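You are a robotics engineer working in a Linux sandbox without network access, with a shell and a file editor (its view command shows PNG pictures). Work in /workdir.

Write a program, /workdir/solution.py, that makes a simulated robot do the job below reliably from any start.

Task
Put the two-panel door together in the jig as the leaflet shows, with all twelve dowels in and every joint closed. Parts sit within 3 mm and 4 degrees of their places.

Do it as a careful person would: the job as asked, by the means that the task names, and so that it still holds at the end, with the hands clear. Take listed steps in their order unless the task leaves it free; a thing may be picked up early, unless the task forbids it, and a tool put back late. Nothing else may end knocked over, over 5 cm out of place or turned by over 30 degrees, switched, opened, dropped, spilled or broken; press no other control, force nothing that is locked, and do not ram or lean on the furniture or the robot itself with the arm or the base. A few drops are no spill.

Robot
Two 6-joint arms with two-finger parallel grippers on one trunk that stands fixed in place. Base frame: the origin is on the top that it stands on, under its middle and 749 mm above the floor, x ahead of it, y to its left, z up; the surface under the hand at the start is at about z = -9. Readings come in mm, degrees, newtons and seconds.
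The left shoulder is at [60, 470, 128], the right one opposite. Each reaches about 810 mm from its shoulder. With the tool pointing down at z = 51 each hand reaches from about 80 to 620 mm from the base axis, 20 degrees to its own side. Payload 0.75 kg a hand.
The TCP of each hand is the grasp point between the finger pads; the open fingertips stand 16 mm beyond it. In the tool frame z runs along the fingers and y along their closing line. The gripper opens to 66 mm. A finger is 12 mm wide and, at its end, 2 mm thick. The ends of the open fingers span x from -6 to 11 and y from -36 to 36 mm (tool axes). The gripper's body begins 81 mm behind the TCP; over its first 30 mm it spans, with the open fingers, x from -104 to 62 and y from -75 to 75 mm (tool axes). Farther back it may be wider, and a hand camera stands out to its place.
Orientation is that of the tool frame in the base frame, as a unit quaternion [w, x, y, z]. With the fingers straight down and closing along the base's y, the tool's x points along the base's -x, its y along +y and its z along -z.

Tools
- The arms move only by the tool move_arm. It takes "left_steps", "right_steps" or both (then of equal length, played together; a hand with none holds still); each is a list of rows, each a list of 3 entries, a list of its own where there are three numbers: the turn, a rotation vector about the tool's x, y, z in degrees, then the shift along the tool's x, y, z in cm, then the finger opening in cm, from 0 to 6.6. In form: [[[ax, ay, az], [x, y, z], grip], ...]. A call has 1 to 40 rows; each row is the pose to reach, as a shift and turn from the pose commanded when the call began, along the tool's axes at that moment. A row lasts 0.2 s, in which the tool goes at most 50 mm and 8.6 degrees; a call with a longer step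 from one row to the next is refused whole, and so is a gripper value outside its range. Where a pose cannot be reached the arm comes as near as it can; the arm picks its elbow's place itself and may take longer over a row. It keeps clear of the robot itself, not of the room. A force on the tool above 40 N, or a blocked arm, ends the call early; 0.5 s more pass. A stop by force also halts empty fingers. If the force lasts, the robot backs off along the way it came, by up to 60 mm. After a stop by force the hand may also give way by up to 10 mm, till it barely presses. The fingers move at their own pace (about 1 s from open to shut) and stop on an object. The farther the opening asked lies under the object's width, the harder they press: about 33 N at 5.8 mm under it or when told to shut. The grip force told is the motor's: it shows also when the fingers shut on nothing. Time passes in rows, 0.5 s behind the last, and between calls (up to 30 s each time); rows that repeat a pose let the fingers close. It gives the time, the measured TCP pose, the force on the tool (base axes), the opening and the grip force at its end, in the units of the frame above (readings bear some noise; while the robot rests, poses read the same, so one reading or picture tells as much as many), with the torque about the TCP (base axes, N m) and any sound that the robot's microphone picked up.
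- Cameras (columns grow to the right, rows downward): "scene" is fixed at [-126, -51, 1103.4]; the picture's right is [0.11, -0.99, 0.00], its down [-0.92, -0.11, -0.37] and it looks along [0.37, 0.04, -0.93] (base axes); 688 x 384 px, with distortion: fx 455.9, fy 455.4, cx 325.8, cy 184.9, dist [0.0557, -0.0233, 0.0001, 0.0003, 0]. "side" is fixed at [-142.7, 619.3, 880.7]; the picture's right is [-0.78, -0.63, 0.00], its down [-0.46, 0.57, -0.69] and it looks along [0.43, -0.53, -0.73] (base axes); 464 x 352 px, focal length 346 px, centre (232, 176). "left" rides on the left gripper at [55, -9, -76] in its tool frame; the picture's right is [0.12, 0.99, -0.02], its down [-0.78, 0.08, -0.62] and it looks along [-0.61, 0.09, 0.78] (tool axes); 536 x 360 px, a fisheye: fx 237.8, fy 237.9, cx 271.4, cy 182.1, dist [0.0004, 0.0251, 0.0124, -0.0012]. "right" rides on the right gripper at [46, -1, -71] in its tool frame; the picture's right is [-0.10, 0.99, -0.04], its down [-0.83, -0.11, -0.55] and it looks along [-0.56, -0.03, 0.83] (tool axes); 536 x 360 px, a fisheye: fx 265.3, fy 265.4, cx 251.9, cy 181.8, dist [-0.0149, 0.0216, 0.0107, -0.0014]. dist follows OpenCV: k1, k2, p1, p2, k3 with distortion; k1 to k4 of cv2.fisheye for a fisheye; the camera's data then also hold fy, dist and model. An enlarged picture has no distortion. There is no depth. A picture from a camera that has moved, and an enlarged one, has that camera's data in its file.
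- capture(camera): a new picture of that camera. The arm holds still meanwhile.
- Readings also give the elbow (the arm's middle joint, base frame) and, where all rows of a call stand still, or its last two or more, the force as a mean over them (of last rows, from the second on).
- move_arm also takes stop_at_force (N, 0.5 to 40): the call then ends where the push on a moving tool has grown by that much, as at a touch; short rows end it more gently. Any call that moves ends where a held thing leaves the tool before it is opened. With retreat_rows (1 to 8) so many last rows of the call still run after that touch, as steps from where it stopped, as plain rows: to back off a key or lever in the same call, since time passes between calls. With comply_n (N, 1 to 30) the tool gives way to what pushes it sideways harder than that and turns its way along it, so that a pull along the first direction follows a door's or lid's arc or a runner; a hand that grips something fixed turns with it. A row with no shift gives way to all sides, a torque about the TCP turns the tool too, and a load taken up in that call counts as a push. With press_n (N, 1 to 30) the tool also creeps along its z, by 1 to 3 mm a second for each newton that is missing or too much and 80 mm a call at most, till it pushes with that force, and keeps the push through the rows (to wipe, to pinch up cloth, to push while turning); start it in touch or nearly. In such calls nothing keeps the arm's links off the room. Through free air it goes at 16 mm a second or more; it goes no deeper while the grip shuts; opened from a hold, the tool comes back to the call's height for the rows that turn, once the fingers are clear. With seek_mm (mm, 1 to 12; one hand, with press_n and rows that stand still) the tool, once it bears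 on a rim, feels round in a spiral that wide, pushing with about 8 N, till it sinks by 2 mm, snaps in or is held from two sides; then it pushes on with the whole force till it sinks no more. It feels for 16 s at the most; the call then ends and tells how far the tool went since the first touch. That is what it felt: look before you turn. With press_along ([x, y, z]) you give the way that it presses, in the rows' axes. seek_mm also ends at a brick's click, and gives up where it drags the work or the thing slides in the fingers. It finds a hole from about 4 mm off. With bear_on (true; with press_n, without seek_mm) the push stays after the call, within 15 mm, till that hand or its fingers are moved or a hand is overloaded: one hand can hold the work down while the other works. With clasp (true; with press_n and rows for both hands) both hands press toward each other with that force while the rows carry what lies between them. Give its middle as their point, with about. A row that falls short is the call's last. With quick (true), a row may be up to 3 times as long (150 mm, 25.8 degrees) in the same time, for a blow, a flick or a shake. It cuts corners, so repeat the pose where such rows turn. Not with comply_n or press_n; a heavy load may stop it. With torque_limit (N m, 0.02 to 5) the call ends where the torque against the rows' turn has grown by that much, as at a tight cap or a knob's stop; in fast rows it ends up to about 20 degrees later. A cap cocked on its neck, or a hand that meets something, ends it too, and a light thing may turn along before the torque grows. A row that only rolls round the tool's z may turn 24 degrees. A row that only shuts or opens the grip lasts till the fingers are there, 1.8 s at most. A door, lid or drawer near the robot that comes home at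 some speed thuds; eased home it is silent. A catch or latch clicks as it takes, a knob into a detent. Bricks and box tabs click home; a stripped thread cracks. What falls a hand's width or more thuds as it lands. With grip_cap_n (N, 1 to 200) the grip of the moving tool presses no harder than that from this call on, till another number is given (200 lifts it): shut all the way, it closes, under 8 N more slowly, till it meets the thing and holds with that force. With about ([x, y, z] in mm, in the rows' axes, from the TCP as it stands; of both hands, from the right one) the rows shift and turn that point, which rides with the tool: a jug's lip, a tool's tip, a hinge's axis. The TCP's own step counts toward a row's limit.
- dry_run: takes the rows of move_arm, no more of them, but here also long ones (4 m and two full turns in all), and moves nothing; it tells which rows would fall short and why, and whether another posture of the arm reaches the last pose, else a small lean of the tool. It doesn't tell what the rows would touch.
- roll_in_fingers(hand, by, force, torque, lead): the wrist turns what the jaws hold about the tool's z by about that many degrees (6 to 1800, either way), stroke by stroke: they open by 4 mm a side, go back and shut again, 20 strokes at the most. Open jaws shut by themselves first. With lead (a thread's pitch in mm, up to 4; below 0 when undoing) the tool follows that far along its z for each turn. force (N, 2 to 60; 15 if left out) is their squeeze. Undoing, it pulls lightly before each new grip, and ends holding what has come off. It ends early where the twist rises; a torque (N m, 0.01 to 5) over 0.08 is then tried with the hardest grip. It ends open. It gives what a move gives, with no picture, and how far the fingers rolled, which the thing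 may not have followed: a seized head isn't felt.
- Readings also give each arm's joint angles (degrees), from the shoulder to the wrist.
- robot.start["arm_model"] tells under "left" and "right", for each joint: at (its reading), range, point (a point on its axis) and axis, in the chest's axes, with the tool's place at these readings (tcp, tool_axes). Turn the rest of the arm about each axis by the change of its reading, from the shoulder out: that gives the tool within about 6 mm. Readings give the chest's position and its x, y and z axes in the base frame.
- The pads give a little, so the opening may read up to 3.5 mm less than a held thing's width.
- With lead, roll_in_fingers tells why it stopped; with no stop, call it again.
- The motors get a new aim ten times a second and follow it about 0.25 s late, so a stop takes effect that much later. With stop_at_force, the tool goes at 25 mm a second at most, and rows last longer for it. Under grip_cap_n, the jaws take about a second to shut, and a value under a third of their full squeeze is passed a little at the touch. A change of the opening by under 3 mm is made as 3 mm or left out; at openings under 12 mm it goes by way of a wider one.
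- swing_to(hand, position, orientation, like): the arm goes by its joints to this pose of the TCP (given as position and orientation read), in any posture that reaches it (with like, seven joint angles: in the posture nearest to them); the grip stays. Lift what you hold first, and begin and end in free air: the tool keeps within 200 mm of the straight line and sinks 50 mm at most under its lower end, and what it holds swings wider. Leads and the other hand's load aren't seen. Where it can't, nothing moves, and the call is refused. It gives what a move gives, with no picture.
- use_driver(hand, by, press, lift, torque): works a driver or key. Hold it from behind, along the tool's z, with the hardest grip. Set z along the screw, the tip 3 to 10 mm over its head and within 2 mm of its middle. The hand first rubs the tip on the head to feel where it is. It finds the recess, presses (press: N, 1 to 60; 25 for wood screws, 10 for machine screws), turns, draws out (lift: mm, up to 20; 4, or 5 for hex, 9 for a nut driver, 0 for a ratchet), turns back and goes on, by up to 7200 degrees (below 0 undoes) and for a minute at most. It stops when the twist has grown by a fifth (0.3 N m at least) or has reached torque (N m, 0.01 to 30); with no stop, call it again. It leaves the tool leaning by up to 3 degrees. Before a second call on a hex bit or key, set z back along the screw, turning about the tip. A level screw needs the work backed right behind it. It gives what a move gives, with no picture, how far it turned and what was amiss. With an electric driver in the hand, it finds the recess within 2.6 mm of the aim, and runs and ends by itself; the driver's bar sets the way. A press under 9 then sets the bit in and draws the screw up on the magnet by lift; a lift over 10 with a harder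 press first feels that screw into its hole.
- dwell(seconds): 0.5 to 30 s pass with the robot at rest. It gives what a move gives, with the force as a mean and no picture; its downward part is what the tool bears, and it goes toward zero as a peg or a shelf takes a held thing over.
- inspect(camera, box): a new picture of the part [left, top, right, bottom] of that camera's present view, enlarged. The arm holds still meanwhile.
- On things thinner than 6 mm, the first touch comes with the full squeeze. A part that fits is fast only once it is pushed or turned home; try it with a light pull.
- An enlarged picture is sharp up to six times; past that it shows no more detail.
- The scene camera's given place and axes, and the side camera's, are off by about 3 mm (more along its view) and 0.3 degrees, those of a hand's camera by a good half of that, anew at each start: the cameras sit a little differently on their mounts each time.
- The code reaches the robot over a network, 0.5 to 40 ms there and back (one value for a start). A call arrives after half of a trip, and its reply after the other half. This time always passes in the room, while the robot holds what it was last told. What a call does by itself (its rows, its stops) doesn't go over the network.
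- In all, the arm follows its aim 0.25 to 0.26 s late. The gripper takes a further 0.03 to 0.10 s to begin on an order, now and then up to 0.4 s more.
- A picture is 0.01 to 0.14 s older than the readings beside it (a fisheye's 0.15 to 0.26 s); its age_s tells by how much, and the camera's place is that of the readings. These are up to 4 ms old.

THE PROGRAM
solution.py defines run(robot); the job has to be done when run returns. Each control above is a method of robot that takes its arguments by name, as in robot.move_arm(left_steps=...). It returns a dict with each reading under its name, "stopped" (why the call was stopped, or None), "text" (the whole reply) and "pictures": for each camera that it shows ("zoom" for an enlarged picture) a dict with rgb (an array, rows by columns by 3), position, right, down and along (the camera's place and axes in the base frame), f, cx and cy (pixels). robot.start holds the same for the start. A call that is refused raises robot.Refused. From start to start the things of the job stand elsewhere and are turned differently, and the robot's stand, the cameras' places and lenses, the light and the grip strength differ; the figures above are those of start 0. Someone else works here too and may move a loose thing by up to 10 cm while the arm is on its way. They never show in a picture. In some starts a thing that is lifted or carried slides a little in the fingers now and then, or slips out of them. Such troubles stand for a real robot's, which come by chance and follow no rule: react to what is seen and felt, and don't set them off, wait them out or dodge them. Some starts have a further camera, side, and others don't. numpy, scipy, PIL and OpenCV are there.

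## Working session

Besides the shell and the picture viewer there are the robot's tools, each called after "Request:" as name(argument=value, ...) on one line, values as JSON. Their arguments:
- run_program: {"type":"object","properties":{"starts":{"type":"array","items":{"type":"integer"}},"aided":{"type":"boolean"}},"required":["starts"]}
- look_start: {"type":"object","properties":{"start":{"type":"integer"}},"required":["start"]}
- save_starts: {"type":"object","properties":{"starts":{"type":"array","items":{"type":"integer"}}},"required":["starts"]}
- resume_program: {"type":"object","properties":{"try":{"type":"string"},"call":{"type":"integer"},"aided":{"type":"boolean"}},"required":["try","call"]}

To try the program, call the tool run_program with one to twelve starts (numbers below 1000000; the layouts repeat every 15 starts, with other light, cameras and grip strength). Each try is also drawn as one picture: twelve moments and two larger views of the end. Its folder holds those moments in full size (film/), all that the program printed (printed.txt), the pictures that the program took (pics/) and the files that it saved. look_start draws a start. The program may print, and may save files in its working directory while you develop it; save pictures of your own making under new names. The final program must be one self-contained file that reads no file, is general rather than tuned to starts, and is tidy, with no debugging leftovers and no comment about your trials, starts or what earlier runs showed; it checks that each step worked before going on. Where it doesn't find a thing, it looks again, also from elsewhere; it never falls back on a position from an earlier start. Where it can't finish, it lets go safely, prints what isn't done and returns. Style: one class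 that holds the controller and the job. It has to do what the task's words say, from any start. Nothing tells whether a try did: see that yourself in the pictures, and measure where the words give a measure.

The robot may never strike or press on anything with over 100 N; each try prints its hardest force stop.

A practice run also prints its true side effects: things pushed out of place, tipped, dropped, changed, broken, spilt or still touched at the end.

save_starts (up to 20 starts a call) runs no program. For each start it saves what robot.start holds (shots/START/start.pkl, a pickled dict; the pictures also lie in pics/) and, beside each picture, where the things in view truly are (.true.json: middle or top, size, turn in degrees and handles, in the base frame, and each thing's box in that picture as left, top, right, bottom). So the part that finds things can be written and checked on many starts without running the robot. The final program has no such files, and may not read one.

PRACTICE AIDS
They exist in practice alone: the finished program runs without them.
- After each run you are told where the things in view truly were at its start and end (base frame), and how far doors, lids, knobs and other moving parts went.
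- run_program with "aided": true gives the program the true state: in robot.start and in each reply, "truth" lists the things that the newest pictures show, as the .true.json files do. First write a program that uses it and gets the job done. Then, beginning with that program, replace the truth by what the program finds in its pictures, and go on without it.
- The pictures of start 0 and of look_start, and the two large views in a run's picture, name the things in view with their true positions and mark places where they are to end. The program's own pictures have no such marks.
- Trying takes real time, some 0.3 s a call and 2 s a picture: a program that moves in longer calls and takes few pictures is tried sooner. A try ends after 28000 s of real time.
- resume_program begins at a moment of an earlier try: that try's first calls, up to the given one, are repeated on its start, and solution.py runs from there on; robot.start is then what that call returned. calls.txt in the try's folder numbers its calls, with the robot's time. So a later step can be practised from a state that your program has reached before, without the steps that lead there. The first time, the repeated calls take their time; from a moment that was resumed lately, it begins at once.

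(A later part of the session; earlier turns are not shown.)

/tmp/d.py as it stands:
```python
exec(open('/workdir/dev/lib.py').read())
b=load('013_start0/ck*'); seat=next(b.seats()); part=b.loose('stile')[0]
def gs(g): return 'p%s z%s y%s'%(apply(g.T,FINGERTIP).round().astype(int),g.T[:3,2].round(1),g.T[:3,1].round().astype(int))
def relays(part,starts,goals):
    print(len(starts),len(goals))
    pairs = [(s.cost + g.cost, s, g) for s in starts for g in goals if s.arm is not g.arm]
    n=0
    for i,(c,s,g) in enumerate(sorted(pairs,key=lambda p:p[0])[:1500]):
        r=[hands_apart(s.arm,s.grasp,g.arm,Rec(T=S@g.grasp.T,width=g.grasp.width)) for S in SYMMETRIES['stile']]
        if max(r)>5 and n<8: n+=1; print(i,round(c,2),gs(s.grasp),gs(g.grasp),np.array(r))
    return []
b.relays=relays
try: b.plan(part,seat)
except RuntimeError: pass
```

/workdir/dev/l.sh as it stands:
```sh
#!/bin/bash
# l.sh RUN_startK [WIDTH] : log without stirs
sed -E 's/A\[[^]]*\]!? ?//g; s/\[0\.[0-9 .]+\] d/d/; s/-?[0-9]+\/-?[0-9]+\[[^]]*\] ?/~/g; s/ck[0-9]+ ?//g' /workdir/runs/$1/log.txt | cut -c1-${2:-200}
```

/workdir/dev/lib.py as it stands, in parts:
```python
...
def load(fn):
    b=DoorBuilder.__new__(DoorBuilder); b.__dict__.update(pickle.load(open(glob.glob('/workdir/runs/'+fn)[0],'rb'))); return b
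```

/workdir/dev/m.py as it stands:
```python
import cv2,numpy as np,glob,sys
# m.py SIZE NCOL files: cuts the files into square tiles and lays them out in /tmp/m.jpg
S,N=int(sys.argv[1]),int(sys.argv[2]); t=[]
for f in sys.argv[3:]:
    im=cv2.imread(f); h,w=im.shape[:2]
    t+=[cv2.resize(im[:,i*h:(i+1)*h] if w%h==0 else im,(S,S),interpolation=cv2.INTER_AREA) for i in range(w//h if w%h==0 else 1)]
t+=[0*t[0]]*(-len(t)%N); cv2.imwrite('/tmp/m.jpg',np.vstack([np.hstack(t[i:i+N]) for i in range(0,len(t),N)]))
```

View /tmp/m.jpg

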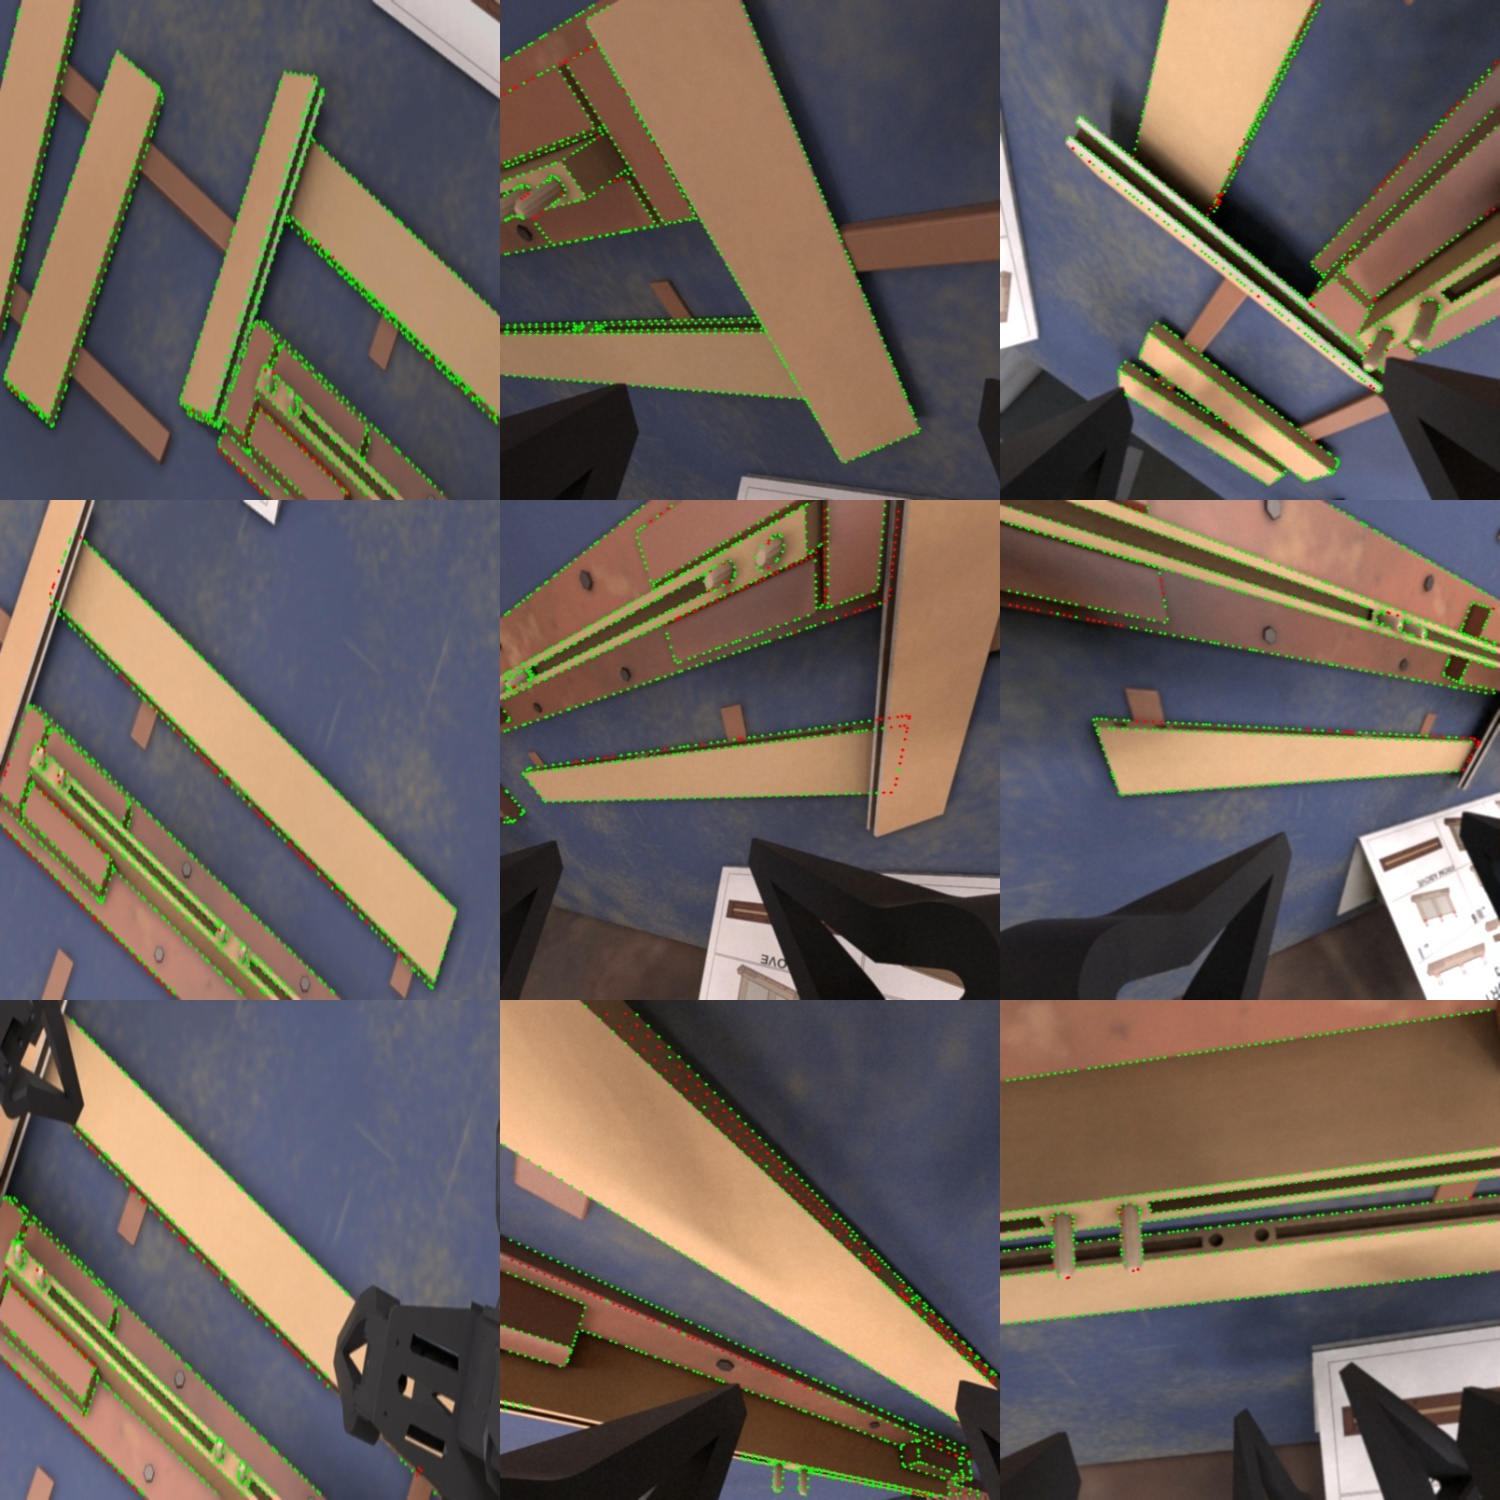

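```bash
cd /workdir && cat src/e_grasps.py; sed -n 1,290p src/h_work.py
```

```text
# ---------------------------------------------------------------- ways to hold the parts

HALF_TURNS = [pose(turn(axis * np.pi)) for axis in (0 * EX, EX, EY, EZ)]
SYMMETRIES = dict(stile=HALF_TURNS[::3], rail=HALF_TURNS[:2], twin=HALF_TURNS, panel=HALF_TURNS,
                  dowel=[flip @ pose(rz(k * np.pi / 6)) for flip in HALF_TURNS[:2] for k in range(12)])

# Closing axis, axis of the face that the fingers come over, places along it, most tilt, depth, cost.
# A grasp that costs LIFTABLE or more only serves to shift a part on the table.
LIFTABLE = 5.0
STANDOFF = 45.0
RAIL_FANS = [(0, 1, (0, 30, 55, 75), 60, 11.3, 0.3), (0, 1, (0, 40), 30, 8.5, 1.5), (1, 2, (0,), 60, 26, 0.0),
             (1, 2, (0,), 30, 45, 0.0), (1, 0, (0, 40), 15, 24, 0.3)]
FANS = dict(stile=[(2, 1, (0, 30, 60, 90), 30, 11.3, 0.3), (2, 1, (0, 45, 130, 180), 45, 9, 1.0),
                   (2, 1, (0, 50, 125), 30, 4.5, LIFTABLE), (1, 2, (0, 30, 60), 30, 25, 0.0)],
            rail=RAIL_FANS, twin=RAIL_FANS,
            panel=[(1, 2, (0, 25), 60, depth, 0.0) for depth in (26, 42, 58)] + [(1, 0, (0, 40), 30, 45, 0.3)],
            dowel=[(1, 2, (0,), 45, 13.5, 0.0), (1, 0, (10,), 30, 6.5, 1.0)])


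def grasp_fan(kind, half, k):
    """Poses of the tool in a part's frame, one of each set that the part's symmetry makes alike.

    Each comes with the least room that it needs, and with how far the hand must rise or go back to be clear.
    """
    found = {}
    for closing, facing, places, most, depth, cost in FANS[kind]:
        along = np.eye(3)[3 - closing - facing]
        for flip, side, way, place, tilt in itertools.product(*[(1, -1)] * 3, places, np.arange(-most, most + 1, 15) * DEG):
            across, outward = np.eye(3)[closing] * flip, np.eye(3)[facing] * side
            axes = np.c_[np.cross(outward, across), across, -outward] @ ry(tilt)
            tip = outward * (half[facing] - depth * k + 5.5 * abs(np.sin(tilt))) + along * way * place * k
            pad = tip + along * (along @ axes[:, 2]) * 4
            tool = pose(axes, pad - axes @ FINGERTIP)
            key = min(tuple(((twin @ tool).ravel() + 0.00123).round(1)) for twin in SYMMETRIES[kind])
            price = cost + 0.7 * tilt ** 2 + pad @ pad * (WEIGHTS[kind] / 60) ** 2
            found.setdefault(key, Rec(T=tool, width=2 * half[closing], cost=price, least=1.0 if cost < LIFTABLE else -2.5,
                                      rise=max(depth + 22, STANDOFF), back=max((depth + 20) / np.cos(tilt), STANDOFF)))
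    return list(found.values())


def opened(width):
    """How far the fingers stand open before and after they hold something this wide."""
    return min(width * 1.1 + 11, WIDE_OPEN)


def hands_apart(arm, grasp, partner, other_grasp):
    """The room between two hands that hold the same part, also as either of them draws back."""
    hands = [(hand_of(a, opened(g.width)), g.T) for a, g in ((arm, grasp), (partner, other_grasp))]
    least = np.inf
    for (hand, frame), obstacle in (hands, hands[::-1]):
        boxes = boxed([obstacle])
        for back in (0, 30):
            least = min(least, (distances(apply(frame @ shift(z=-back), hand.points), boxes) - 2 * hand.pads).min())
            if least < 0:
                return least
    return least


def meeting_poses(left_tool, right_tool):
    """Poses of a part between the arms at which each wrist is on its own side; the tools are in the part's frame."""
    wrists = [apply(tool, -HAND * EZ) for tool in (left_tool, right_tool)]
    middle = (left_tool[:3, 3] + right_tool[:3, 3]) / 2
    across = unit(wrists[0] - wrists[1])
    ahead = unit(np.cross(across, wrists[0] - middle + 5 * left_tool[:3, 0]))
    back = inv(pose(np.c_[ahead, across, np.cross(ahead, across)], middle))
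    return [pose(ry(swing), (x, 0, z)) @ back for swing in np.arange(12) * np.pi / 6
            for x in (230, 300) for z in (220, 300, 380, 450)]



    # ------------------------------------------------------------ fine moves

    @staticmethod
    def joints(arm, tool):
        q = joints_for(arm, tool, 7 * DEG)
        if q is None:
            raise RuntimeError(f"the {arm.name} hand cannot reach its aim")
        return q

    def glide(self, arm, tool, step=12):
        """Moves the tool along a straight line, as far as the arm reaches."""
        twist = twist_between(arm.tool.T, tool)
        shares = np.linspace(0, 1, int(np.linalg.norm(twist[:3]) / 10) + 2)[1:]
        path = [arm.q] + [joints_for(arm, twisted(arm.tool.T, twist * share), 7 * DEG) for share in shares]
        path = list(itertools.takewhile(lambda q: q is not None, path))
        if len(path) <= len(shares) / 2 + 0.5:
            raise RuntimeError(f"the {arm.name} hand cannot reach its aim")
        self.follow(arm, path, lambda q: step)

    @staticmethod
    def check_near(arm, tool):
        if (np.abs(twist_between(arm.tool.T, tool)) > spread(2 * STANDOFF, 22)).any():
            raise RuntimeError(f"the {arm.name} hand is too far from its aim")

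    def approach(self, arm, tool, step=12):
        """Glides the last bit of the way to a pose and learns how the arm strays there."""
        self.check_near(arm, tool)
        self.glide(arm, tool, step)
        self.learn(arm, self.joints(arm, tool))

    def nudge(self, arm, tool, tolerance):
        """Corrects the resting arm till its pads are within the tolerance of their aim."""
        goal, extra = self.joints(arm, tool), np.zeros(6)
        for attempt in range(8):
            if np.linalg.norm((apply(arm.tool.T, PAD) - apply(tool, PAD)) * [1, 1, 0.6]) < tolerance * (1 + 0.15 * attempt):
                return
            extra = np.clip(extra + 0.3 * (goal - arm.q), -0.5 * DEG, 0.5 * DEG)
            self.play(arm, self.aims(arm, [goal]) + extra)

    def stir(self, arm, tool, heights, radius=0.0, push=0.0, wring=(0, 0, 0)):
        """Takes the tool through these heights over a pose while it circles, or turns to and fro once by wring.

        Gives how far from that pose the held part, or else the fingertips, end up.
        """
        point = arm.held.T[:3, 3] if arm.held else FINGERTIP
        centre, rows = apply(tool, point), []
        for row, height in enumerate(heights, 1):
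            moved = shift(*rz(1.1 * row) @ EX * radius * (row < len(heights)) + centre + height * EZ)
            swing = np.multiply(wring, np.sin(2 * np.pi * row / len(heights)))
            poses = [moved @ pose(turn(swing * share)) @ shift(*-centre) @ tool for share in (1, 0.6, 0.3, 0)]
            rows.append(self.joints(arm, next((p for p in poses if joints_for(arm, p, 4 * DEG) is not None), poses[-1])))
        arm.overloaded = self.play(arm, self.aims(arm, rows, -push * EZ))
        self.note("stir", arm, apply(arm.tool.T, point) - centre, push)
        return apply(arm.tool.T, point) - centre

    def rehearse(self, arm, tool, height):
        """Comes down to a little over a pose, as it will come down on it, to learn how the arm strays."""
        now = (apply(arm.tool.T, PAD) - apply(tool, PAD))[2]
        self.stir(arm, tool, np.r_[np.linspace(now, height + 2.5, 4)[1:], np.linspace(height + 2, height, 6)], 0.5)
        self.learn(arm, self.joints(arm, shift(z=height) @ tool))

    def strokes(self, arm, tool, most, enough, wring=(0, 0, 0), way=-1):
        """Moves the tool down (or up) to a pose with as much force as it takes; yields after each stroke.

        It also ends where the tool has come to a stand close to that pose.
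        """
        lefts, force, steer = [(tool[2, 3] - arm.tool.T[2, 3]) * way], 2.0, np.zeros(3)
        while lefts[-1] > enough and force <= most:
            heights = way * (min(lefts[-1] + 1, 3.5) * np.r_[0.5, np.ones(11 if np.any(wring) else 1)] - lefts[-1])
            offset = self.stir(arm, shift(*steer) @ tool, heights, 0, -way * force, wring) + steer
            lefts.append(-way * offset[2])
            at_stop = len(lefts) > 5 and lefts[-3] - lefts[-1] < 0.25 and lefts[-1] < min(lefts[2] - 1, 3.2)
            if arm.overloaded or at_stop or abs(arm.force[2]) > 34 or np.hypot(*offset[:2]) > 5:
                return
            force += min(1.5 + force / 4, 4.5, (38 - abs(arm.force[2])) / 2.5) * (lefts[-2] - lefts[-1] < 1.5)
            steer = np.clip(steer - 0.5 * offset * [1, 1, 0], -6, 6)
            yield

    def drive(self, arm, tool, most, enough=0.5, **manner):
        """Makes strokes till they end. Gives the way that is left."""
        list(self.strokes(arm, tool, most, enough, **manner))
        return abs(tool[2, 3] - arm.tool.T[2, 3])

    @staticmethod
    def wring(arm):
        """The twist, with a little rocking, that frees a pinched dowel in a tight hole."""
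        axes = arm.tool.T[:3, :3]
        return (axes[2, 2] ** 2 * 18 * EZ + 1.5 * np.cross(EZ, axes[:, 1])) * DEG

    def set_grip(self, arm, gap):
        if gap != arm.grip:
            arm.grip = gap
            self.play(arm, [arm.aim] * 2)

    # ------------------------------------------------------------ measuring

    def around(self, middle, half):
        return middle + (np.array(list(itertools.product((-1, 1), repeat=3))) * half) @ self.jig.T[:3, :3].T

    def measure(self, views, free, reaches, only=None, seek=0.0):
        """Fits parts to the views, and with them the door's lean and the small errors that the arms have just here."""
        tools = [view.chain[0] for view in views] + [arm.tool for arm in self.arms if arm.held]
        free = list({id(tool): (tool, spread(0.7, 0.12), tool.T) for tool in tools}.values()) + list(free)
        if self.steps[0].done:
            free.append((self.door, spread([0.6, 0.2, 0.2], [0.5, 0.03, 0.06]), self.upright))
        for view in views if seek else []:
            slips = twist_grid(spread([seek, seek, 0], 0), 0.5, 1) @ carried(view.chain[1].T).T
            search([self.staged(view)], view.chain[0], slips, 3, only)
        fit([self.staged(view) for view in views], free, reaches, only)
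        for arm in self.arms:
            arm.base = arm.tool.T @ inv(links(arm, arm.q).tool) @ arm.base

    def settle(self, views, part, doubt, twists, others=(), guesses=()):
        """Fits the scene and then a part, each from several beginnings. Tells if the part was found so."""
        rest = [other for other in self.parts if other is not part]
        nodes = [view.chain[0] for view in views] + [arm.tool for arm in self.arms] + [self.door, part]
        nodes += [entry[0] for entry in others]
        views = [self.staged(view) for view in views]
        before, start, results = [link.T for link in nodes], part.T, []
        for lean, seek in ((1.2, 1.5), (0, 4), (1.2, 0)):
            restore(nodes, before)
            search(views, self.door, twist_grid(spread(0, [lean * self.steps[0].done, 0, 0]), 1, 0.06 * DEG), 6, rest)
            self.measure(views, others, (6, 4, 2) if lean and seek else (10, 8, 4, 2), rest, seek)
            trials = []
            for guess, candidates in [(start, twists[:1]), (start, twists)] + [(guess, twists) for guess in guesses]:
                part.T = guess
                search(views, part, candidates, 4, [part])
                fit(views, [(part, doubt)], (12, 6, 3), [part])
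                trials.append((agreement(views, part) - 0.04 * (len(candidates) > 1), part.T))
            part.T = max(trials, key=lambda trial: trial[0])[1]
            self.measure(views, [(part, doubt)] + list(others), (4, 2))
            merit = (agreement(views, part) + 2 * np.mean([agreement([view], credit=0.5) for view in views])) / 3
            results.append((merit, [link.T for link in nodes], [arm.base for arm in self.arms]))
            if merit > 0.93:
                break
        _, frames, (self.left.base, self.right.base) = max(results, key=lambda result: result[0])
        restore(nodes, frames)
        self.note("settled", views, part, start, results)
        found = agreement(views, part) > 0.62
        part.T = part.T if found else start
        return found

    def settle_in_hand(self, views, part, others=()):
        """Fits a held part, which may have slid between the pads or pivoted about them."""
        to_part = carried(inv(part.T) @ shift(*PAD))
        step, angle = (0.5, 1.5 * DEG) if part.kind == "dowel" else (1.0, 0.4 * DEG)
        twists = twist_grid(spread([9 * step, 0, 9 * step], [0, 12, 0]), step, angle)
        slips = [pose(ry(swing * DEG), PAD) @ shift(*-PAD) for swing in range(-88, 89, 22)]
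        slips += list(poses_of(twist_grid(spread([1, 0, 1], 0), 1, 1)[1:] * 17 * step))
        guesses = [slip @ part.T for slip in slips if self.setbacks or part.strayed]
        if guesses and part.kind != "dowel":
            views = views + [self.bird_view(self.corners([part], 50))]
        if not self.settle(views, part, to_part * spread([2, 0.4, 2], [1, 3, 1]), twists @ to_part.T, others, guesses):
            raise RuntimeError(f"the {part.kind} has shifted in the fingers")

    def own_view(self, arm, part):
        if part.kind == "dowel":
            return self.look(arm, self.around(self.where(part)[:3, 3] - 8 * EZ, [20, 20, 28]), 110)
        return self.look_ahead(arm)

    def watch(self, arm, points, before, lengthwise, slant=22, extra=()):
        """Looks at points with a free hand at about this slant, across the earlier lines of sight and a direction."""
        middle, ways = points.mean(axis=0), []
        sights = [unit(chained(view.chain)[:3, 3] - middle) for view in before]
        for bearing, rise in itertools.product(range(0, 360, 15), (slant - 10, slant + 3, slant + 18)):
            way = rz(bearing * DEG) @ ry(-rise * DEG) @ EX
            alike = max([0.0] + [abs(way @ sight) for sight in sights])
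            ways.append((way, ((rise - slant) / 30) ** 2 + 3 * alike ** 4 + 1.5 * (way @ lengthwise) ** 8))
        nearest = 1.25 * np.linalg.norm(points - middle, axis=1).max()
        q = self.viewpoint(arm, points, ways, [far for far in (150, 220, 300, 400) if far > min(nearest, 350)], extra)
        if q is None:
            return []
        self.set_grip(arm, WIDE_OPEN)
        try:
            self.travel(arm, q)
        except RuntimeError as trouble:
            print(f"One look is left out: {trouble}.")
            return []
        return [self.look(arm, points, 90)]

    # ------------------------------------------------------------ taking and passing parts

    def close_on(self, arm, part, grasp):
        """Shuts the fingers that stand round a part and counts it as held."""
        frame = self.where(part)
        self.nudge(arm, frame @ grasp.T, 0.8 if part.kind == "dowel" else 1.2)
        self.set_grip(arm, 0.0)
        if not self.is_gripping(arm, grasp):
            raise RuntimeError(f"the {part.kind} is not in the fingers")
        self.adopt(arm, part, self.where(part))
        arm.grasp = grasp

    def adopt(self, arm, part, frame):
        """Counts a part as held; the pads have centred and squared it."""
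        in_hand = inv(arm.tool.T) @ frame
        across = in_hand[1, :3] * [1, 1, 0] if part.kind == "dowel" else np.round(in_hand[1, :3])
        in_hand = pose(turn(np.cross(in_hand[:3, :3] @ unit(across), EY))) @ in_hand
        in_hand[1, 3] = 0
        if part.holder:
            part.holder.held = None
        part.T, part.holder, arm.held = in_hand, arm, part

    def last_look(self, arm, part):
        """Makes sure that a part is still there now that the hand has come."""
        twists = twist_grid(resting_spread(part.T, 5, 0, 0, 0), 0.5, 1)
        self.vouch(part, self.settle([self.own_view(arm, part)], part, resting_spread(part.T, 2, 0.7, 1.5, 1), twists))

    def take(self, arm, part, grasp):
        """Comes down on a part and shuts the fingers."""
        up = (self.where(part) @ grasp.T)[2, :3] * [1, 0, 1]
        self.set_grip(arm, opened(grasp.width))
        self.make_way(arm, self.joints(arm, self.where(part) @ grasp.T), 40)
        self.travel(arm, self.joints(arm, self.where(part) @ grasp.T @ shift(*up * grasp.rise)))
        self.last_look(arm, part)
        self.approach(arm, self.where(part) @ grasp.T @ shift(*up * (grasp.rise - 20)))
        self.glide(arm, self.where(part) @ grasp.T, 6)
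        self.close_on(arm, part, grasp)

    def pick(self, arm, part, grasp):
        self.take(arm, part, grasp)
        start = arm.tool.T
        if part.kind == "dowel":
            self.glide(arm, shift(z=8) @ start, 4)
            if arm.tool.T[2, 3] < start[2, 3] + 4 and self.drive(arm, shift(z=16) @ start, 20, 1, wring=self.wring(arm), way=1) > 5:
                raise RuntimeError("the dowel does not come out")
        self.glide(arm, shift(z=STANDOFF) @ start, 8)

    def withdraw(self, arm, part):
        """Opens the fingers and draws them off a part, back or up as there is room."""
        self.set_grip(arm, opened(arm.grasp.width))
        boxes, start = self.obstacles(arm, skip=[part]), arm.tool.T
        up, back = EZ * arm.grasp.rise, -start[:3, 2] * arm.grasp.back
        ways = [back] if part.holder else [back, up + 0.3 * back] if part.seat and part.kind != "dowel" else [0.7 * up]

        def room(way):
            path = [joints_for(arm, shift(*way * share) @ start, 7 * DEG) for share in (0.5, 1)]
            return min(-99 if q is None else min(clearance(arm, q, arm.gap, boxes), 5) for q in path)

        self.glide(arm, shift(*max(ways, key=room)) @ start, 9)

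    def install(self, part, seat):
        """Counts a loose part as standing in a seat. A rail takes the dowels in its top along."""
        part.seat, seat.part = seat, part
        if seat.kind in ("rail", "twin") and self.is_covered(seat):
            seat.sway.T = inv(self.door.T) @ part.T @ inv(seat.T)
        part.T = inv(self.door.T @ seat.sway.T) @ part.T

    def let_go(self, arm, seat=None):
        """Leaves the held part where it is, without strain in the arm."""
        part = arm.held
        self.play(arm, self.aims(arm, [arm.q]))
        part.T, part.holder, arm.held = self.where(part), None, None
        if seat:
            self.install(part, seat)
        self.withdraw(arm, part)

    def set_aside(self, part):
        """Lays a stile down so far from the jig that a hand can take it even when the door stands."""
        lying = inv(self.jig.T) @ part.T
        flat = max((rx(np.pi / 2) @ twin[:3, :3] for twin in HALF_TURNS), key=lambda axes: np.sum(axes * lying[:3, :3]))
        goal = self.jig.T @ pose(flat, (np.clip(lying[0, 3], -50, 50), np.copysign(ASIDE, lying[1, 3]), 9 * self.scale))
        hold = self.hold_for(part, goal)
        self.take(hold.arm, part, hold.grasp)
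        self.glide(hold.arm, shift(z=8) @ hold.arm.tool.T, 5)
        self.glide(hold.arm, shift(z=8) @ goal @ inv(part.T), 6)
        self.drive(hold.arm, goal @ inv(part.T), 2)
        self.let_go(hold.arm)
        part.home = goal

    def hand_over(self, part, take, frame):
        giver, taker = part.holder, self.other(part.holder)
        part.passes += 1
        self.park(taker)
        self.travel(giver, self.joints(giver, frame @ inv(part.T)))
        self.set_grip(taker, opened(take.width))
        self.travel(taker, self.joints(taker, self.where(part) @ take.T @ shift(z=-take.back)))
        self.settle_in_hand([self.own_view(arm, part) for arm in self.arms], part)
        self.approach(taker, self.where(part) @ take.T @ shift(z=14 - take.back))
        self.glide(taker, self.where(part) @ take.T, 8)
        self.close_on(taker, part, take)
        self.withdraw(giver, part)

    # ------------------------------------------------------------ fitting parts

    def mates(self, seat):
        """The filled seats that a seat's part will touch, but for the bottom stile."""
        return [other for other in self.steps[1:] if other.part and other is not seat
                and (np.abs(other.T - seat.T)[:3, 3] < (HALVES[seat.kind] + HALVES[other.kind]) * self.scale + 1).all()]
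```

```bash
cd /workdir && sed -n 291,520p src/h_work.py
```

```text
    def is_covered(self, seat):
        """Whether later parts have been set on a seat's part."""
        return any(other.part and other.number > seat.number for other in (self.mates(seat) if seat.number else self.steps))

    def foot_of(self, seat):
        """Turns a twist about a seat's joint with the bottom stile into one of its sway."""
        return carried(shift(seat.T[0, 3], 0, 2 * STILE[2] * self.scale))

    def play_round(self, seat):
        """How far the placed parts round a seat may lean and shift in their joints, for a fit."""
        near = {id(other): other for mate in self.mates(seat) for other in [mate] + self.mates(mate) if other is not seat}
        free = []
        for other in near.values():
            if other.kind == "dowel":
                free.append((other.part, spread([0.15, 0.15, 1], [1.5, 1.5, 0]), other.T))
            else:
                play = self.foot_of(other) * spread([1.2 if other.kind == "panel" else 0.25, 0.25, 0.3], 0.6)
                free.append((other.sway, play, np.eye(4) if other.done else other.sway.T))
        return free

    def mouth(self, seat, height):
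        """A seat's pose for a part that is still this high: it follows the tops of its mates as they lean."""
        level = seat.T[2, 3] - HALVES[seat.kind][2] * self.scale + seat.depth
        mates = [mate for mate in self.mates(seat) if mate.kind == "dowel" or seat.kind != "stile"]
        if not mates:
            return seat.T
        spots = np.array([((seat if seat.kind == "dowel" else mate).T[0, 3], 0, level) for mate in mates])
        moves = np.array([apply(mate.sway.T @ mate.part.T @ inv(mate.T), spot) for mate, spot in zip(mates, spots)]) - spots
        moves *= np.clip(height / seat.depth, 0, 1) if seat.T[2, 3] < 150 else 1
        levers = spots[:, 0] - seat.T[0, 3]
        yaw = levers @ moves[:, 1] / (levers @ levers + 100)
        return pose(rz(yaw) @ seat.T[:3, :3], seat.T[:3, 3] + moves.mean(axis=0))

    def over(self, seat, part, height):
        """The tool's pose when it holds its part at this height over a seat."""
        return shift(z=height) @ self.door.T @ self.mouth(seat, height) @ inv(part.T)

    def joint_views(self, seat, arm, height, extra=()):
        """Pictures, from two sides, of the foot of a part at this height over its seat and of what it goes onto."""
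        half = HALVES[seat.kind] * self.scale
        foot = seat.T[:3, 3] + EZ * (height - half[2])
        spots = [self.around(apply(self.door.T, foot), [half[0] + 15, 10, 25])] * 2
        if seat.kind == "stile":
            places = (0.9, -0.9) if seat is self.steps[0] else (0.9, 0.9, 0, -0.9, -0.9)
            spots = [self.around(apply(self.door.T, foot + EX * x * half[0]), [40, 10, 30]) for x in places]
            spots.sort(key=lambda spot: abs(spot[0, 1] - np.copysign(500, self.other(arm).tool.T[1, 3])))
        views = [self.own_view(arm, seat.part or arm.held)]
        for spot in spots:
            views += self.watch(self.other(arm), spot, views[-1:], self.jig.T[:3, 0], extra=extra)
        return views

    def feet(self, part, seat):
        """The two ends of the edge of a part that goes in first, in the part's frame."""
        return np.array([(-1, 0, -seat.T[2, 2]), (1, 0, -seat.T[2, 2])]) * HALVES[part.kind] * self.scale

    def is_started(self, part, seat):
        """Whether a part stands over a seat and has both feet below the rim."""
        feet, frame = self.feet(part, seat), inv(self.door.T) @ self.where(part)
        errors = apply(frame, feet) - apply(seat.T, feet)
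        self.note("feet", errors[:, 2] - seat.depth)
        square = (frame * seat.T)[:3, 2 * (part.kind == "dowel"):3].sum(axis=0).min() > 0.93
        return square and errors[:, 2].max() < seat.depth - 1.4 and np.hypot(*errors.mean(axis=0)[:2]) < 5

    def feel_in(self, part, seat, radius):
        """Feels for the way in with a held part. Gives how deep the hand has sunk.

        The top stile pivots in the fingers, so its middle has to sink deeper before both ends are in.
        """
        arm, rim, enough = part.holder, self.over(seat, part, seat.depth), 7.7 if seat is self.steps[-1] else 3.5
        self.approach(arm, shift(z=7) @ rim, 4)
        self.rehearse(arm, rim, 4)
        height = self.stir(arm, rim, np.r_[3, 2, np.linspace(1.3, -2.5, 12), -3.5, -4.5], radius)[2]
        for push in (1, 1) if part.kind == "panel" else (1, 3, 6):
            if -enough < height < 0.4 - 0.25 * push:
                height = self.stir(arm, rim, np.full(7, max(-enough - 1.5, height - 5)), 1.0, push)[2]
        return -height

    def put(self, part, seat):
        """Lines a held part up over its seat, starts it into its joint and pushes it in."""
        arm = part.holder
        part.T = part.T @ inv(self.set_down(arm, self.grasp_of(part), seat, self.obstacles(arm, alone=True))[1])
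        self.travel(arm, self.joints(arm, self.over(seat, part, seat.depth + HOVER)))
        path = arm_bodies(arm, self.joints(arm, self.over(seat, part, 0)), arm.gap)
        for attempt in range(8):
            views = self.joint_views(seat, arm, seat.depth + 6, path)
            self.settle_in_hand(views, part, self.play_round(seat))
            self.check_mates(views, seat)
            if self.is_started(part, seat):
                return self.push_in(part, seat)
            depth = self.feel_in(part, seat, 0.5 + 0.15 * attempt)
            if depth < 1:
                depth = self.feel_in(part, seat, 0.9 + 0.15 * attempt)
            if depth < 1:
                self.glide(arm, self.over(seat, part, seat.depth + 5), 5)
            elif depth > 3.5 and part.kind == "dowel":
                return self.push_in(part, seat)
        raise RuntimeError(f"the {part.kind} does not go in")

    def check_mates(self, views, seat):
        for mate in self.mates(seat):
            self.note("mate", agreement(views, mate.part, 4))
            self.vouch(mate.part, agreement(views, mate.part, 4) > 0.5)

    def push_in(self, part, seat):
        """Pushes a started part as far as the fingers can and lets go."""
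        arm, home = part.holder, self.over(seat, part, 0)
        if part.kind == "panel":
            self.glide(arm, self.over(seat, part, 8), 6)
        if part.kind == "dowel":
            lowest = (apply(home, FINGERTIP) - apply(self.door.T, seat.T[:3, 3]))[2] - 5.5 * abs(home[2, 0])
            short = max(3.5 + seat.depth - DOWEL[2] * self.scale - lowest, 1.0)
            self.drive(arm, shift(z=short - 1) @ home, 13, 1.0, wring=self.wring(arm))
        else:
            self.drive(arm, home, 10, 1.0)
        self.let_go(arm, seat)

    def tamping_pose(self, arms, point, part, extra=()):
        """The arm and tool pose that best set the shut fingertips on a point of a part from above."""
        options = []
        for arm in arms:
            boxes = self.obstacles(arm, [part], extra, alone=True)
            for tilt in np.array([0, 10, -10, 20, -20, 30, -30, 40, -40]) * DEG:
                tip = FINGERTIP - EX * 4.5 * np.sign(tilt)
                tools = [pose(rz(yaw) @ DOWN @ ry(tilt), point) @ shift(*-tip) for yaw in np.arange(12) * np.pi / 6]
                cost, index = self.cheapest(arm, tools, 0, 25, boxes)
                cost += 2 * abs(tilt) + np.linalg.norm(arm.tool.T[:3, 3] - point) / 1500
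                options.append(Rec(cost=cost, arm=arm, tool=tools[index], tip=tip))
        return min(options, key=lambda option: option.cost)

    def crowns(self, seat):
        """The spots on a placed part's top on which to press, in the part's frame."""
        places = (0.75, -0.75) if seat.kind == "stile" else (0,)
        return np.array([(x, 0, seat.T[2, 2]) for x in places]) * HALVES[seat.kind] * self.scale

    def tamp(self, seat, most, enough):
        """Presses a placed part down with shut fingers; a stile takes a hand at each end."""
        spots = self.crowns(seat)
        points, goals = apply(self.where(seat.part), spots), apply(self.upright @ seat.T, spots)
        choices = [self.arms] if len(spots) == 1 else [[arm] for arm in self.arms]
        presses = [self.tamping_pose(arms, point, seat.part) for arms, point in zip(choices, points)]
        if any(press.cost == np.inf for press in presses):
            raise RuntimeError(f"no hand can press on the {seat.kind}")
        for press in presses:
            self.set_grip(press.arm, 0.0)
            self.make_way(press.arm, self.joints(press.arm, press.tool), 30)
            self.travel(press.arm, self.joints(press.arm, shift(z=20) @ press.tool))
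            self.measure([self.own_view(press.arm, seat.part)], [], (10, 8, 4, 2), seek=3)
        for press in presses:
            self.approach(press.arm, shift(z=14) @ press.tool)
            for height in (7, 4):
                self.rehearse(press.arm, press.tool, height)
            self.stir(press.arm, press.tool, [3, 2, 1, 0, -1, -2])
        list(itertools.zip_longest(*[self.strokes(press.arm, shift(*goal - point - EZ) @ press.tool, most, enough)
                                     for press, point, goal in zip(presses, points, goals)]))
        seat.pressed = True
        for share in (0.3, 0.0)[-len(presses):]:
            for press in presses:
                self.play(press.arm, self.aims(press.arm, [press.arm.q], -most * share * EZ))
        for press in presses:
            self.glide(press.arm, shift(z=25) @ press.arm.tool.T)

    def standing(self, seat):
        """Looks at a placed part from two sides. Gives how high its top stands over its place, and how far aside."""
        part = seat.part
        arm = min(self.arms, key=lambda arm: np.linalg.norm(arm.tool.T[:3, 3] - self.where(part)[:3, 3]))
        views = self.joint_views(seat, arm, seat.depth + 6)
        to_part = carried(inv(seat.T) @ shift(*seat.T[:3, 3] - 12 * EZ))
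        guesses = [shift(z=height) @ seat.T for height in np.arange(0, min(seat.depth, 20), 4)]
        if part.kind == "dowel":
            twists, doubt = twist_grid(spread([0, 0, 2], [12, 12, 0]), 0.5, 1.5 * DEG), spread([0.5, 0.5, 2], [3, 3, 0])
        else:
            twists, doubt = twist_grid(spread([1.4, 2.8, 2.1], [0, 2.4, 0]), 0.7, 0.2 * DEG), spread([1, 1, 2], 1)
        self.vouch(part, self.settle(views, part, doubt, twists @ to_part.T, self.play_round(seat), guesses))
        in_door, in_jig = (apply(frame, self.crowns(seat)) - apply(seat.T, self.crowns(seat)) for frame in
                           (part.T if part.kind == "dowel" else seat.sway.T @ part.T, inv(self.upright) @ self.where(part)))
        self.note("standing", np.c_[in_jig[:, :2], in_door[:, 2]])
        self.check_mates(views, seat)
        return in_door[:, 2].max(), np.abs(in_jig[:, :2]).max()

    def straighten(self, seat):
        """Takes a part that stands askew and brings it upright. What is joined to it may come along."""
        part, goal = seat.part, shift(z=max(seat.height, 0)) @ self.upright @ seat.T
        hold = self.hold_for(part, goal, [mate.part for mate in self.mates(seat)])
        self.take(hold.arm, part, hold.grasp)
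        self.glide(hold.arm, goal @ inv(part.T), 3)
        self.nudge(hold.arm, goal @ inv(part.T), 0.8)
        self.let_go(hold.arm, seat)
        self.review()

    def press_home(self, seat):
        """Looks how far a placed part is in and, if need be, presses it on."""
        before, (seat.height, aside) = seat.height, self.standing(seat)
        if seat.kind == "dowel" and seat.depth - seat.height < (10 if before - seat.height > 1.5 else 5.5):
            hold = self.hold_for(seat.part, shift(z=5) @ self.door.T @ seat.T)
            self.take(hold.arm, seat.part, hold.grasp)
            self.push_in(seat.part, seat)
        elif (seat.kind in ("rail", "twin") and aside > 4.5) or (seat is self.steps[-1] and seat.pressed and aside > 2.3):
            self.straighten(seat)
        elif seat.height > (3 if self.is_covered(seat) else 1.7 if seat.kind == "dowel" else 0.8):
            self.tamp(seat, 34, 0.8)
        elif seat is self.steps[-1] and not seat.pressed:
            self.tamp(seat, 19, -3)
        else:
            seat.done = True

    def off_jig(self, part):
        return abs(apply(inv(self.jig.T), part.T[:3, 3])[1])

    def advance(self, seat):
        """Makes the next move toward filling a seat. A part that has strayed is used first, as it may be in the way."""
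        if seat.part:
            return self.press_home(seat)
        held = [arm.held for arm in self.arms if arm.held]
        stiles = sorted(self.loose("stile"), key=self.off_jig)
        for part in held or sorted(stiles if seat.kind == "stile" else self.loose(seat.kind), key=lambda part: not part.strayed):
            plan = self.plan(part, seat)
            cramped = [stile for stile in stiles if stile is not part and self.off_jig(stile) < ASIDE - 8]
            if plan and held:
                return self.hand_over(part, plan.take, plan.frame) if plan.take else self.put(part, seat)
            if plan and cramped and seat.kind in ("stile", "twin") and not part.strayed:
                return self.set_aside(cramped[0])
            if plan:
                return self.pick(plan.start.arm, part, plan.start.grasp)
            if (part.kind == "stile" or part.strayed) and not held:
                return self.work_free(part)
        raise RuntimeError(f"no grasp gets the {seat.kind} to its place")
```

```bash
cd /workdir && for s in 169 172; do dev/l.sh 065_start$s 170 | sed -n '/DROP.*panel/,$p' | grep -v '^$' | head -24; echo; done; ls runs/065_start169/*pale.jpg | awk -F/ '{print $3}' | tr '\n' ' ' | cut -c1-300
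```

```text
DROP #808 panel [328 -168 327.]
SETBACK #810 the panel has slipped out of the right hand ['advance', 'put', 'travel', 'go', 'follow', 'check_grips']
lean7 65 90 46 48 [-5.2 0.1 0.3] lean8 65 98 98 [-2.1 -0.1 -0.4] lean9 65 86 71 66 [-5 -0.1 -1.] lean10 66 96 80 96 96 [-5 0.2 0.] 
#818 roll s96 t98 r98 r86 p96 s81 
#829 roll s96 t95 r96 r93 p97 s90 
#830 pale 1 None 0.41 [535 228 56 -177 17 116.] 
#837 pale 3 None 0.00 [536 231 76 -153 23 128.] 
#837 seek 0.19 d [-4.7 17.5 -9 -24.6 -162.4 -4.9] 
#840 pale 1 left 0.16 [250 -68 17 166 -5 82.] 
#847 pale 3 None 0.02 [277 35 50 149 -35 100.] 
#847 seek 0.36 d [3.6 10.9 107.6 15.9 -18.7 29.4] 
#854 pale 1 None -0.00 [760 177 7 98 -5 92.] 
#856 pale 1 left -0.00 [206 145 16 168 -15 90.] 
#858 pale 1 None -0.00 [716 -98 0 54 0 91.] 
#860 pale 1 left 0.01 [429 29 4 152 2 88.] 
#863 pale 1 right -0.00 [-9 -530 1 165 -2 89.] 
#865 pale 1 left 0.13 [532 491 1 164 -2 90.] 
#869 pale 1 None 0.07 [531 469 5 36 -5 90.] 
#871 pale 1 left 0.05 [545 495 5 90 -3 88.] 
#873 pale 1 left 0.24 [176 553 -2 53 0 90.] 
#879 pale 3 None -0.00 [122 562 10 40 -2 96.] 
#879 seek 0.20 d [-1.1 2.6 -0.3 0.9 0.8 -0.3] 
#882 pale 1 left 0.00 [-10 633 0 95 -2 90.] 
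SETBACK #882 the panel cannot be found ['regroup']

DROP #826 panel [309 -129 321.]
SETBACK #828 the panel has slipped out of the right hand ['advance', 'put', 'travel', 'go', 'follow', 'check_grips']
lean7 65 73 43 43 [-4.5 0.5 0.3] lean8 65 49 38 [0 0 0.] lean9 65 73 67 66 [-4.2 -0.3 -1.6] lean10 73 97 57 97 97 [-3.4 1.5 -0.8] 
#836 roll s95 t82 r29 r73 p97 s90 lean8 65 50 36 [0 0 0.] 
#846 roll s97 t84 r31 r93 p97 s95 
#855 pale 3 None 0.13 [316 -211 73 -68 16 33.] 
#855 seek 0.27 d [0.6 -12.2 -51.7 144 30.6 30.] 
#859 pale 1 None 0.57 [316 -276 28 159 -24 104.] 
#866 pale 3 None 0.27 [319 -219 50 -10 -19 -120.] 
#866 seek 0.27 d [0.9 1.3 1.8 1 -2.1 3.4] 
#874 pale 6 None 0.36 [365 -200 18 -33 -12 -98.] 
#874 seek 0.12 d [1.4 1.2 -0.5 0.5 -0.5 -3.3] 
#876 pale 1 right 0.50 [319 -113 7 83 12 90.] 
#883 pale 3 None 0.34 [348 -173 40 147 48 64.] 
#883 seek 0.23 d [-1.9 22.5 25.5 0.2 0.8 7.5] 
#893 pale 6 None 0.35 [346 -172 41 149 47 64.] 
#893 seek 0.14 d [-0.3 -1 -2.7 0 0 2.] 
SETBACK #894 the right arm has no free way back ['regroup', 'seek', 'leads', 'lookouts', 'stand_clear', 'park']
#899 roll s86 t96 r92 p93 s67 
#909 roll s86 t95 r92 p93 s67 
#915 pale 3 None 0.78 [370 -201 16 -19 -14 84.] 
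#915 seek 0.26 d [1.5 0.3 -0.2 -0.2 0.2 -0.1] 
#923 pale 6 None 0.50 [365 -199 28 158 40 -103.] 
#923 seek 0.09 d [-0.6 1.3 -1 -0.6 0.1 1.8] 

0636_pale.jpg 0645_pale.jpg 0651_pale.jpg 0678_pale.jpg 0687_pale.jpg 0693_pale.jpg 0830_pale.jpg 0837_pale.jpg 0840_pale.jpg 0847_pale.jpg 0854_pale.jpg 0856_pale.jpg 0858_pale.jpg 0860_pale.jpg 0863_pale.jpg 0865_pale.jpg 0869_pale.jpg 0871_pale.jpg 0873_pale.jpg 0879_pale.jpg 0882_pale.jpg 0901_p
```

```bash
cd /workdir && python3 dev/m.py 400 4 runs/065_start169/0830_pale.jpg runs/065_start169/0847_pale.jpg runs/065_start172/0859_pale.jpg runs/065_start172/0883_pale.jpg
```

```text
(no output)
```

View /tmp/m.jpg

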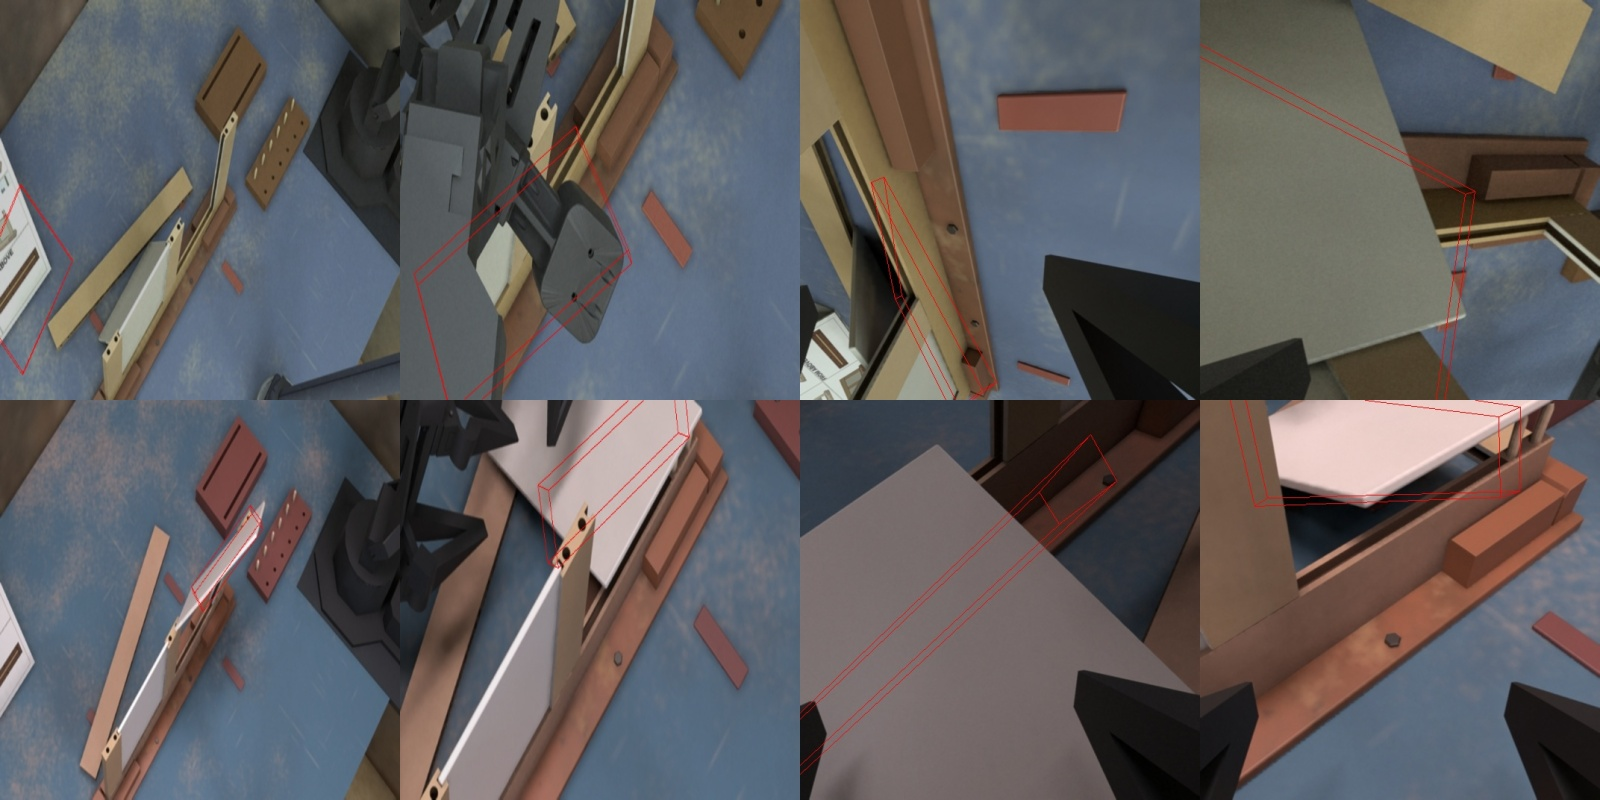

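```bash
cd /workdir; cat dev/ed.py dev/lib.py; python3 - <<'E'
import json,glob
f=sorted(glob.glob('shots/100/pics/*scene*.true.json'))[0]
d=json.load(open(f)); d=d if isinstance(d,list) else d.get('things',d)
for t in d: print({k:v for k,v in t.items() if k in('name','fixed','loose','kind','size')})
E
```

```text
def sub(fn,*pairs):
    fn='/workdir/'+fn; s=open(fn).read()
    for a,b in zip(pairs[::2],pairs[1::2]):
        assert s.count(a)==1,(fn,s.count(a),a); s=s.replace(a,b)
    open(fn,'w').write(s)
def redef(fn,name,text):
    """replace the def called name by text"""
    import re
    fn='/workdir/'+fn; s=open(fn).read(); m=list(re.finditer(r'^( *)def %s\('%name,s,re.M)); assert len(m)==1,(name,len(m)); m=m[0]; n=len(m.group(1))
    e=re.compile(r'\n+(?= {0,%d}[^ \n])|\n*\Z'%n).search(s,m.end())
    open(fn,'w').write(s[:m.start()]+text.strip('\n')+s[e.start():])
import glob,pickle,time,sys,os
_src=''.join(open(_f).read() for _f in sorted(glob.glob('/workdir/src/[a-y]*.py'))+['/workdir/dev/tail_common.py'])
open('/tmp/all_%d.py'%os.getpid(),'w').write(_src); exec(compile(_src,'/tmp/all_%d.py'%os.getpid(),'exec'))
def load(fn):
    b=DoorBuilder.__new__(DoorBuilder); b.__dict__.update(pickle.load(open(glob.glob('/workdir/runs/'+fn)[0],'rb'))); return bTraceback (most recent call last):
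  File "<stdin>", line 2, in <module>
IndexError: list index out of range
```

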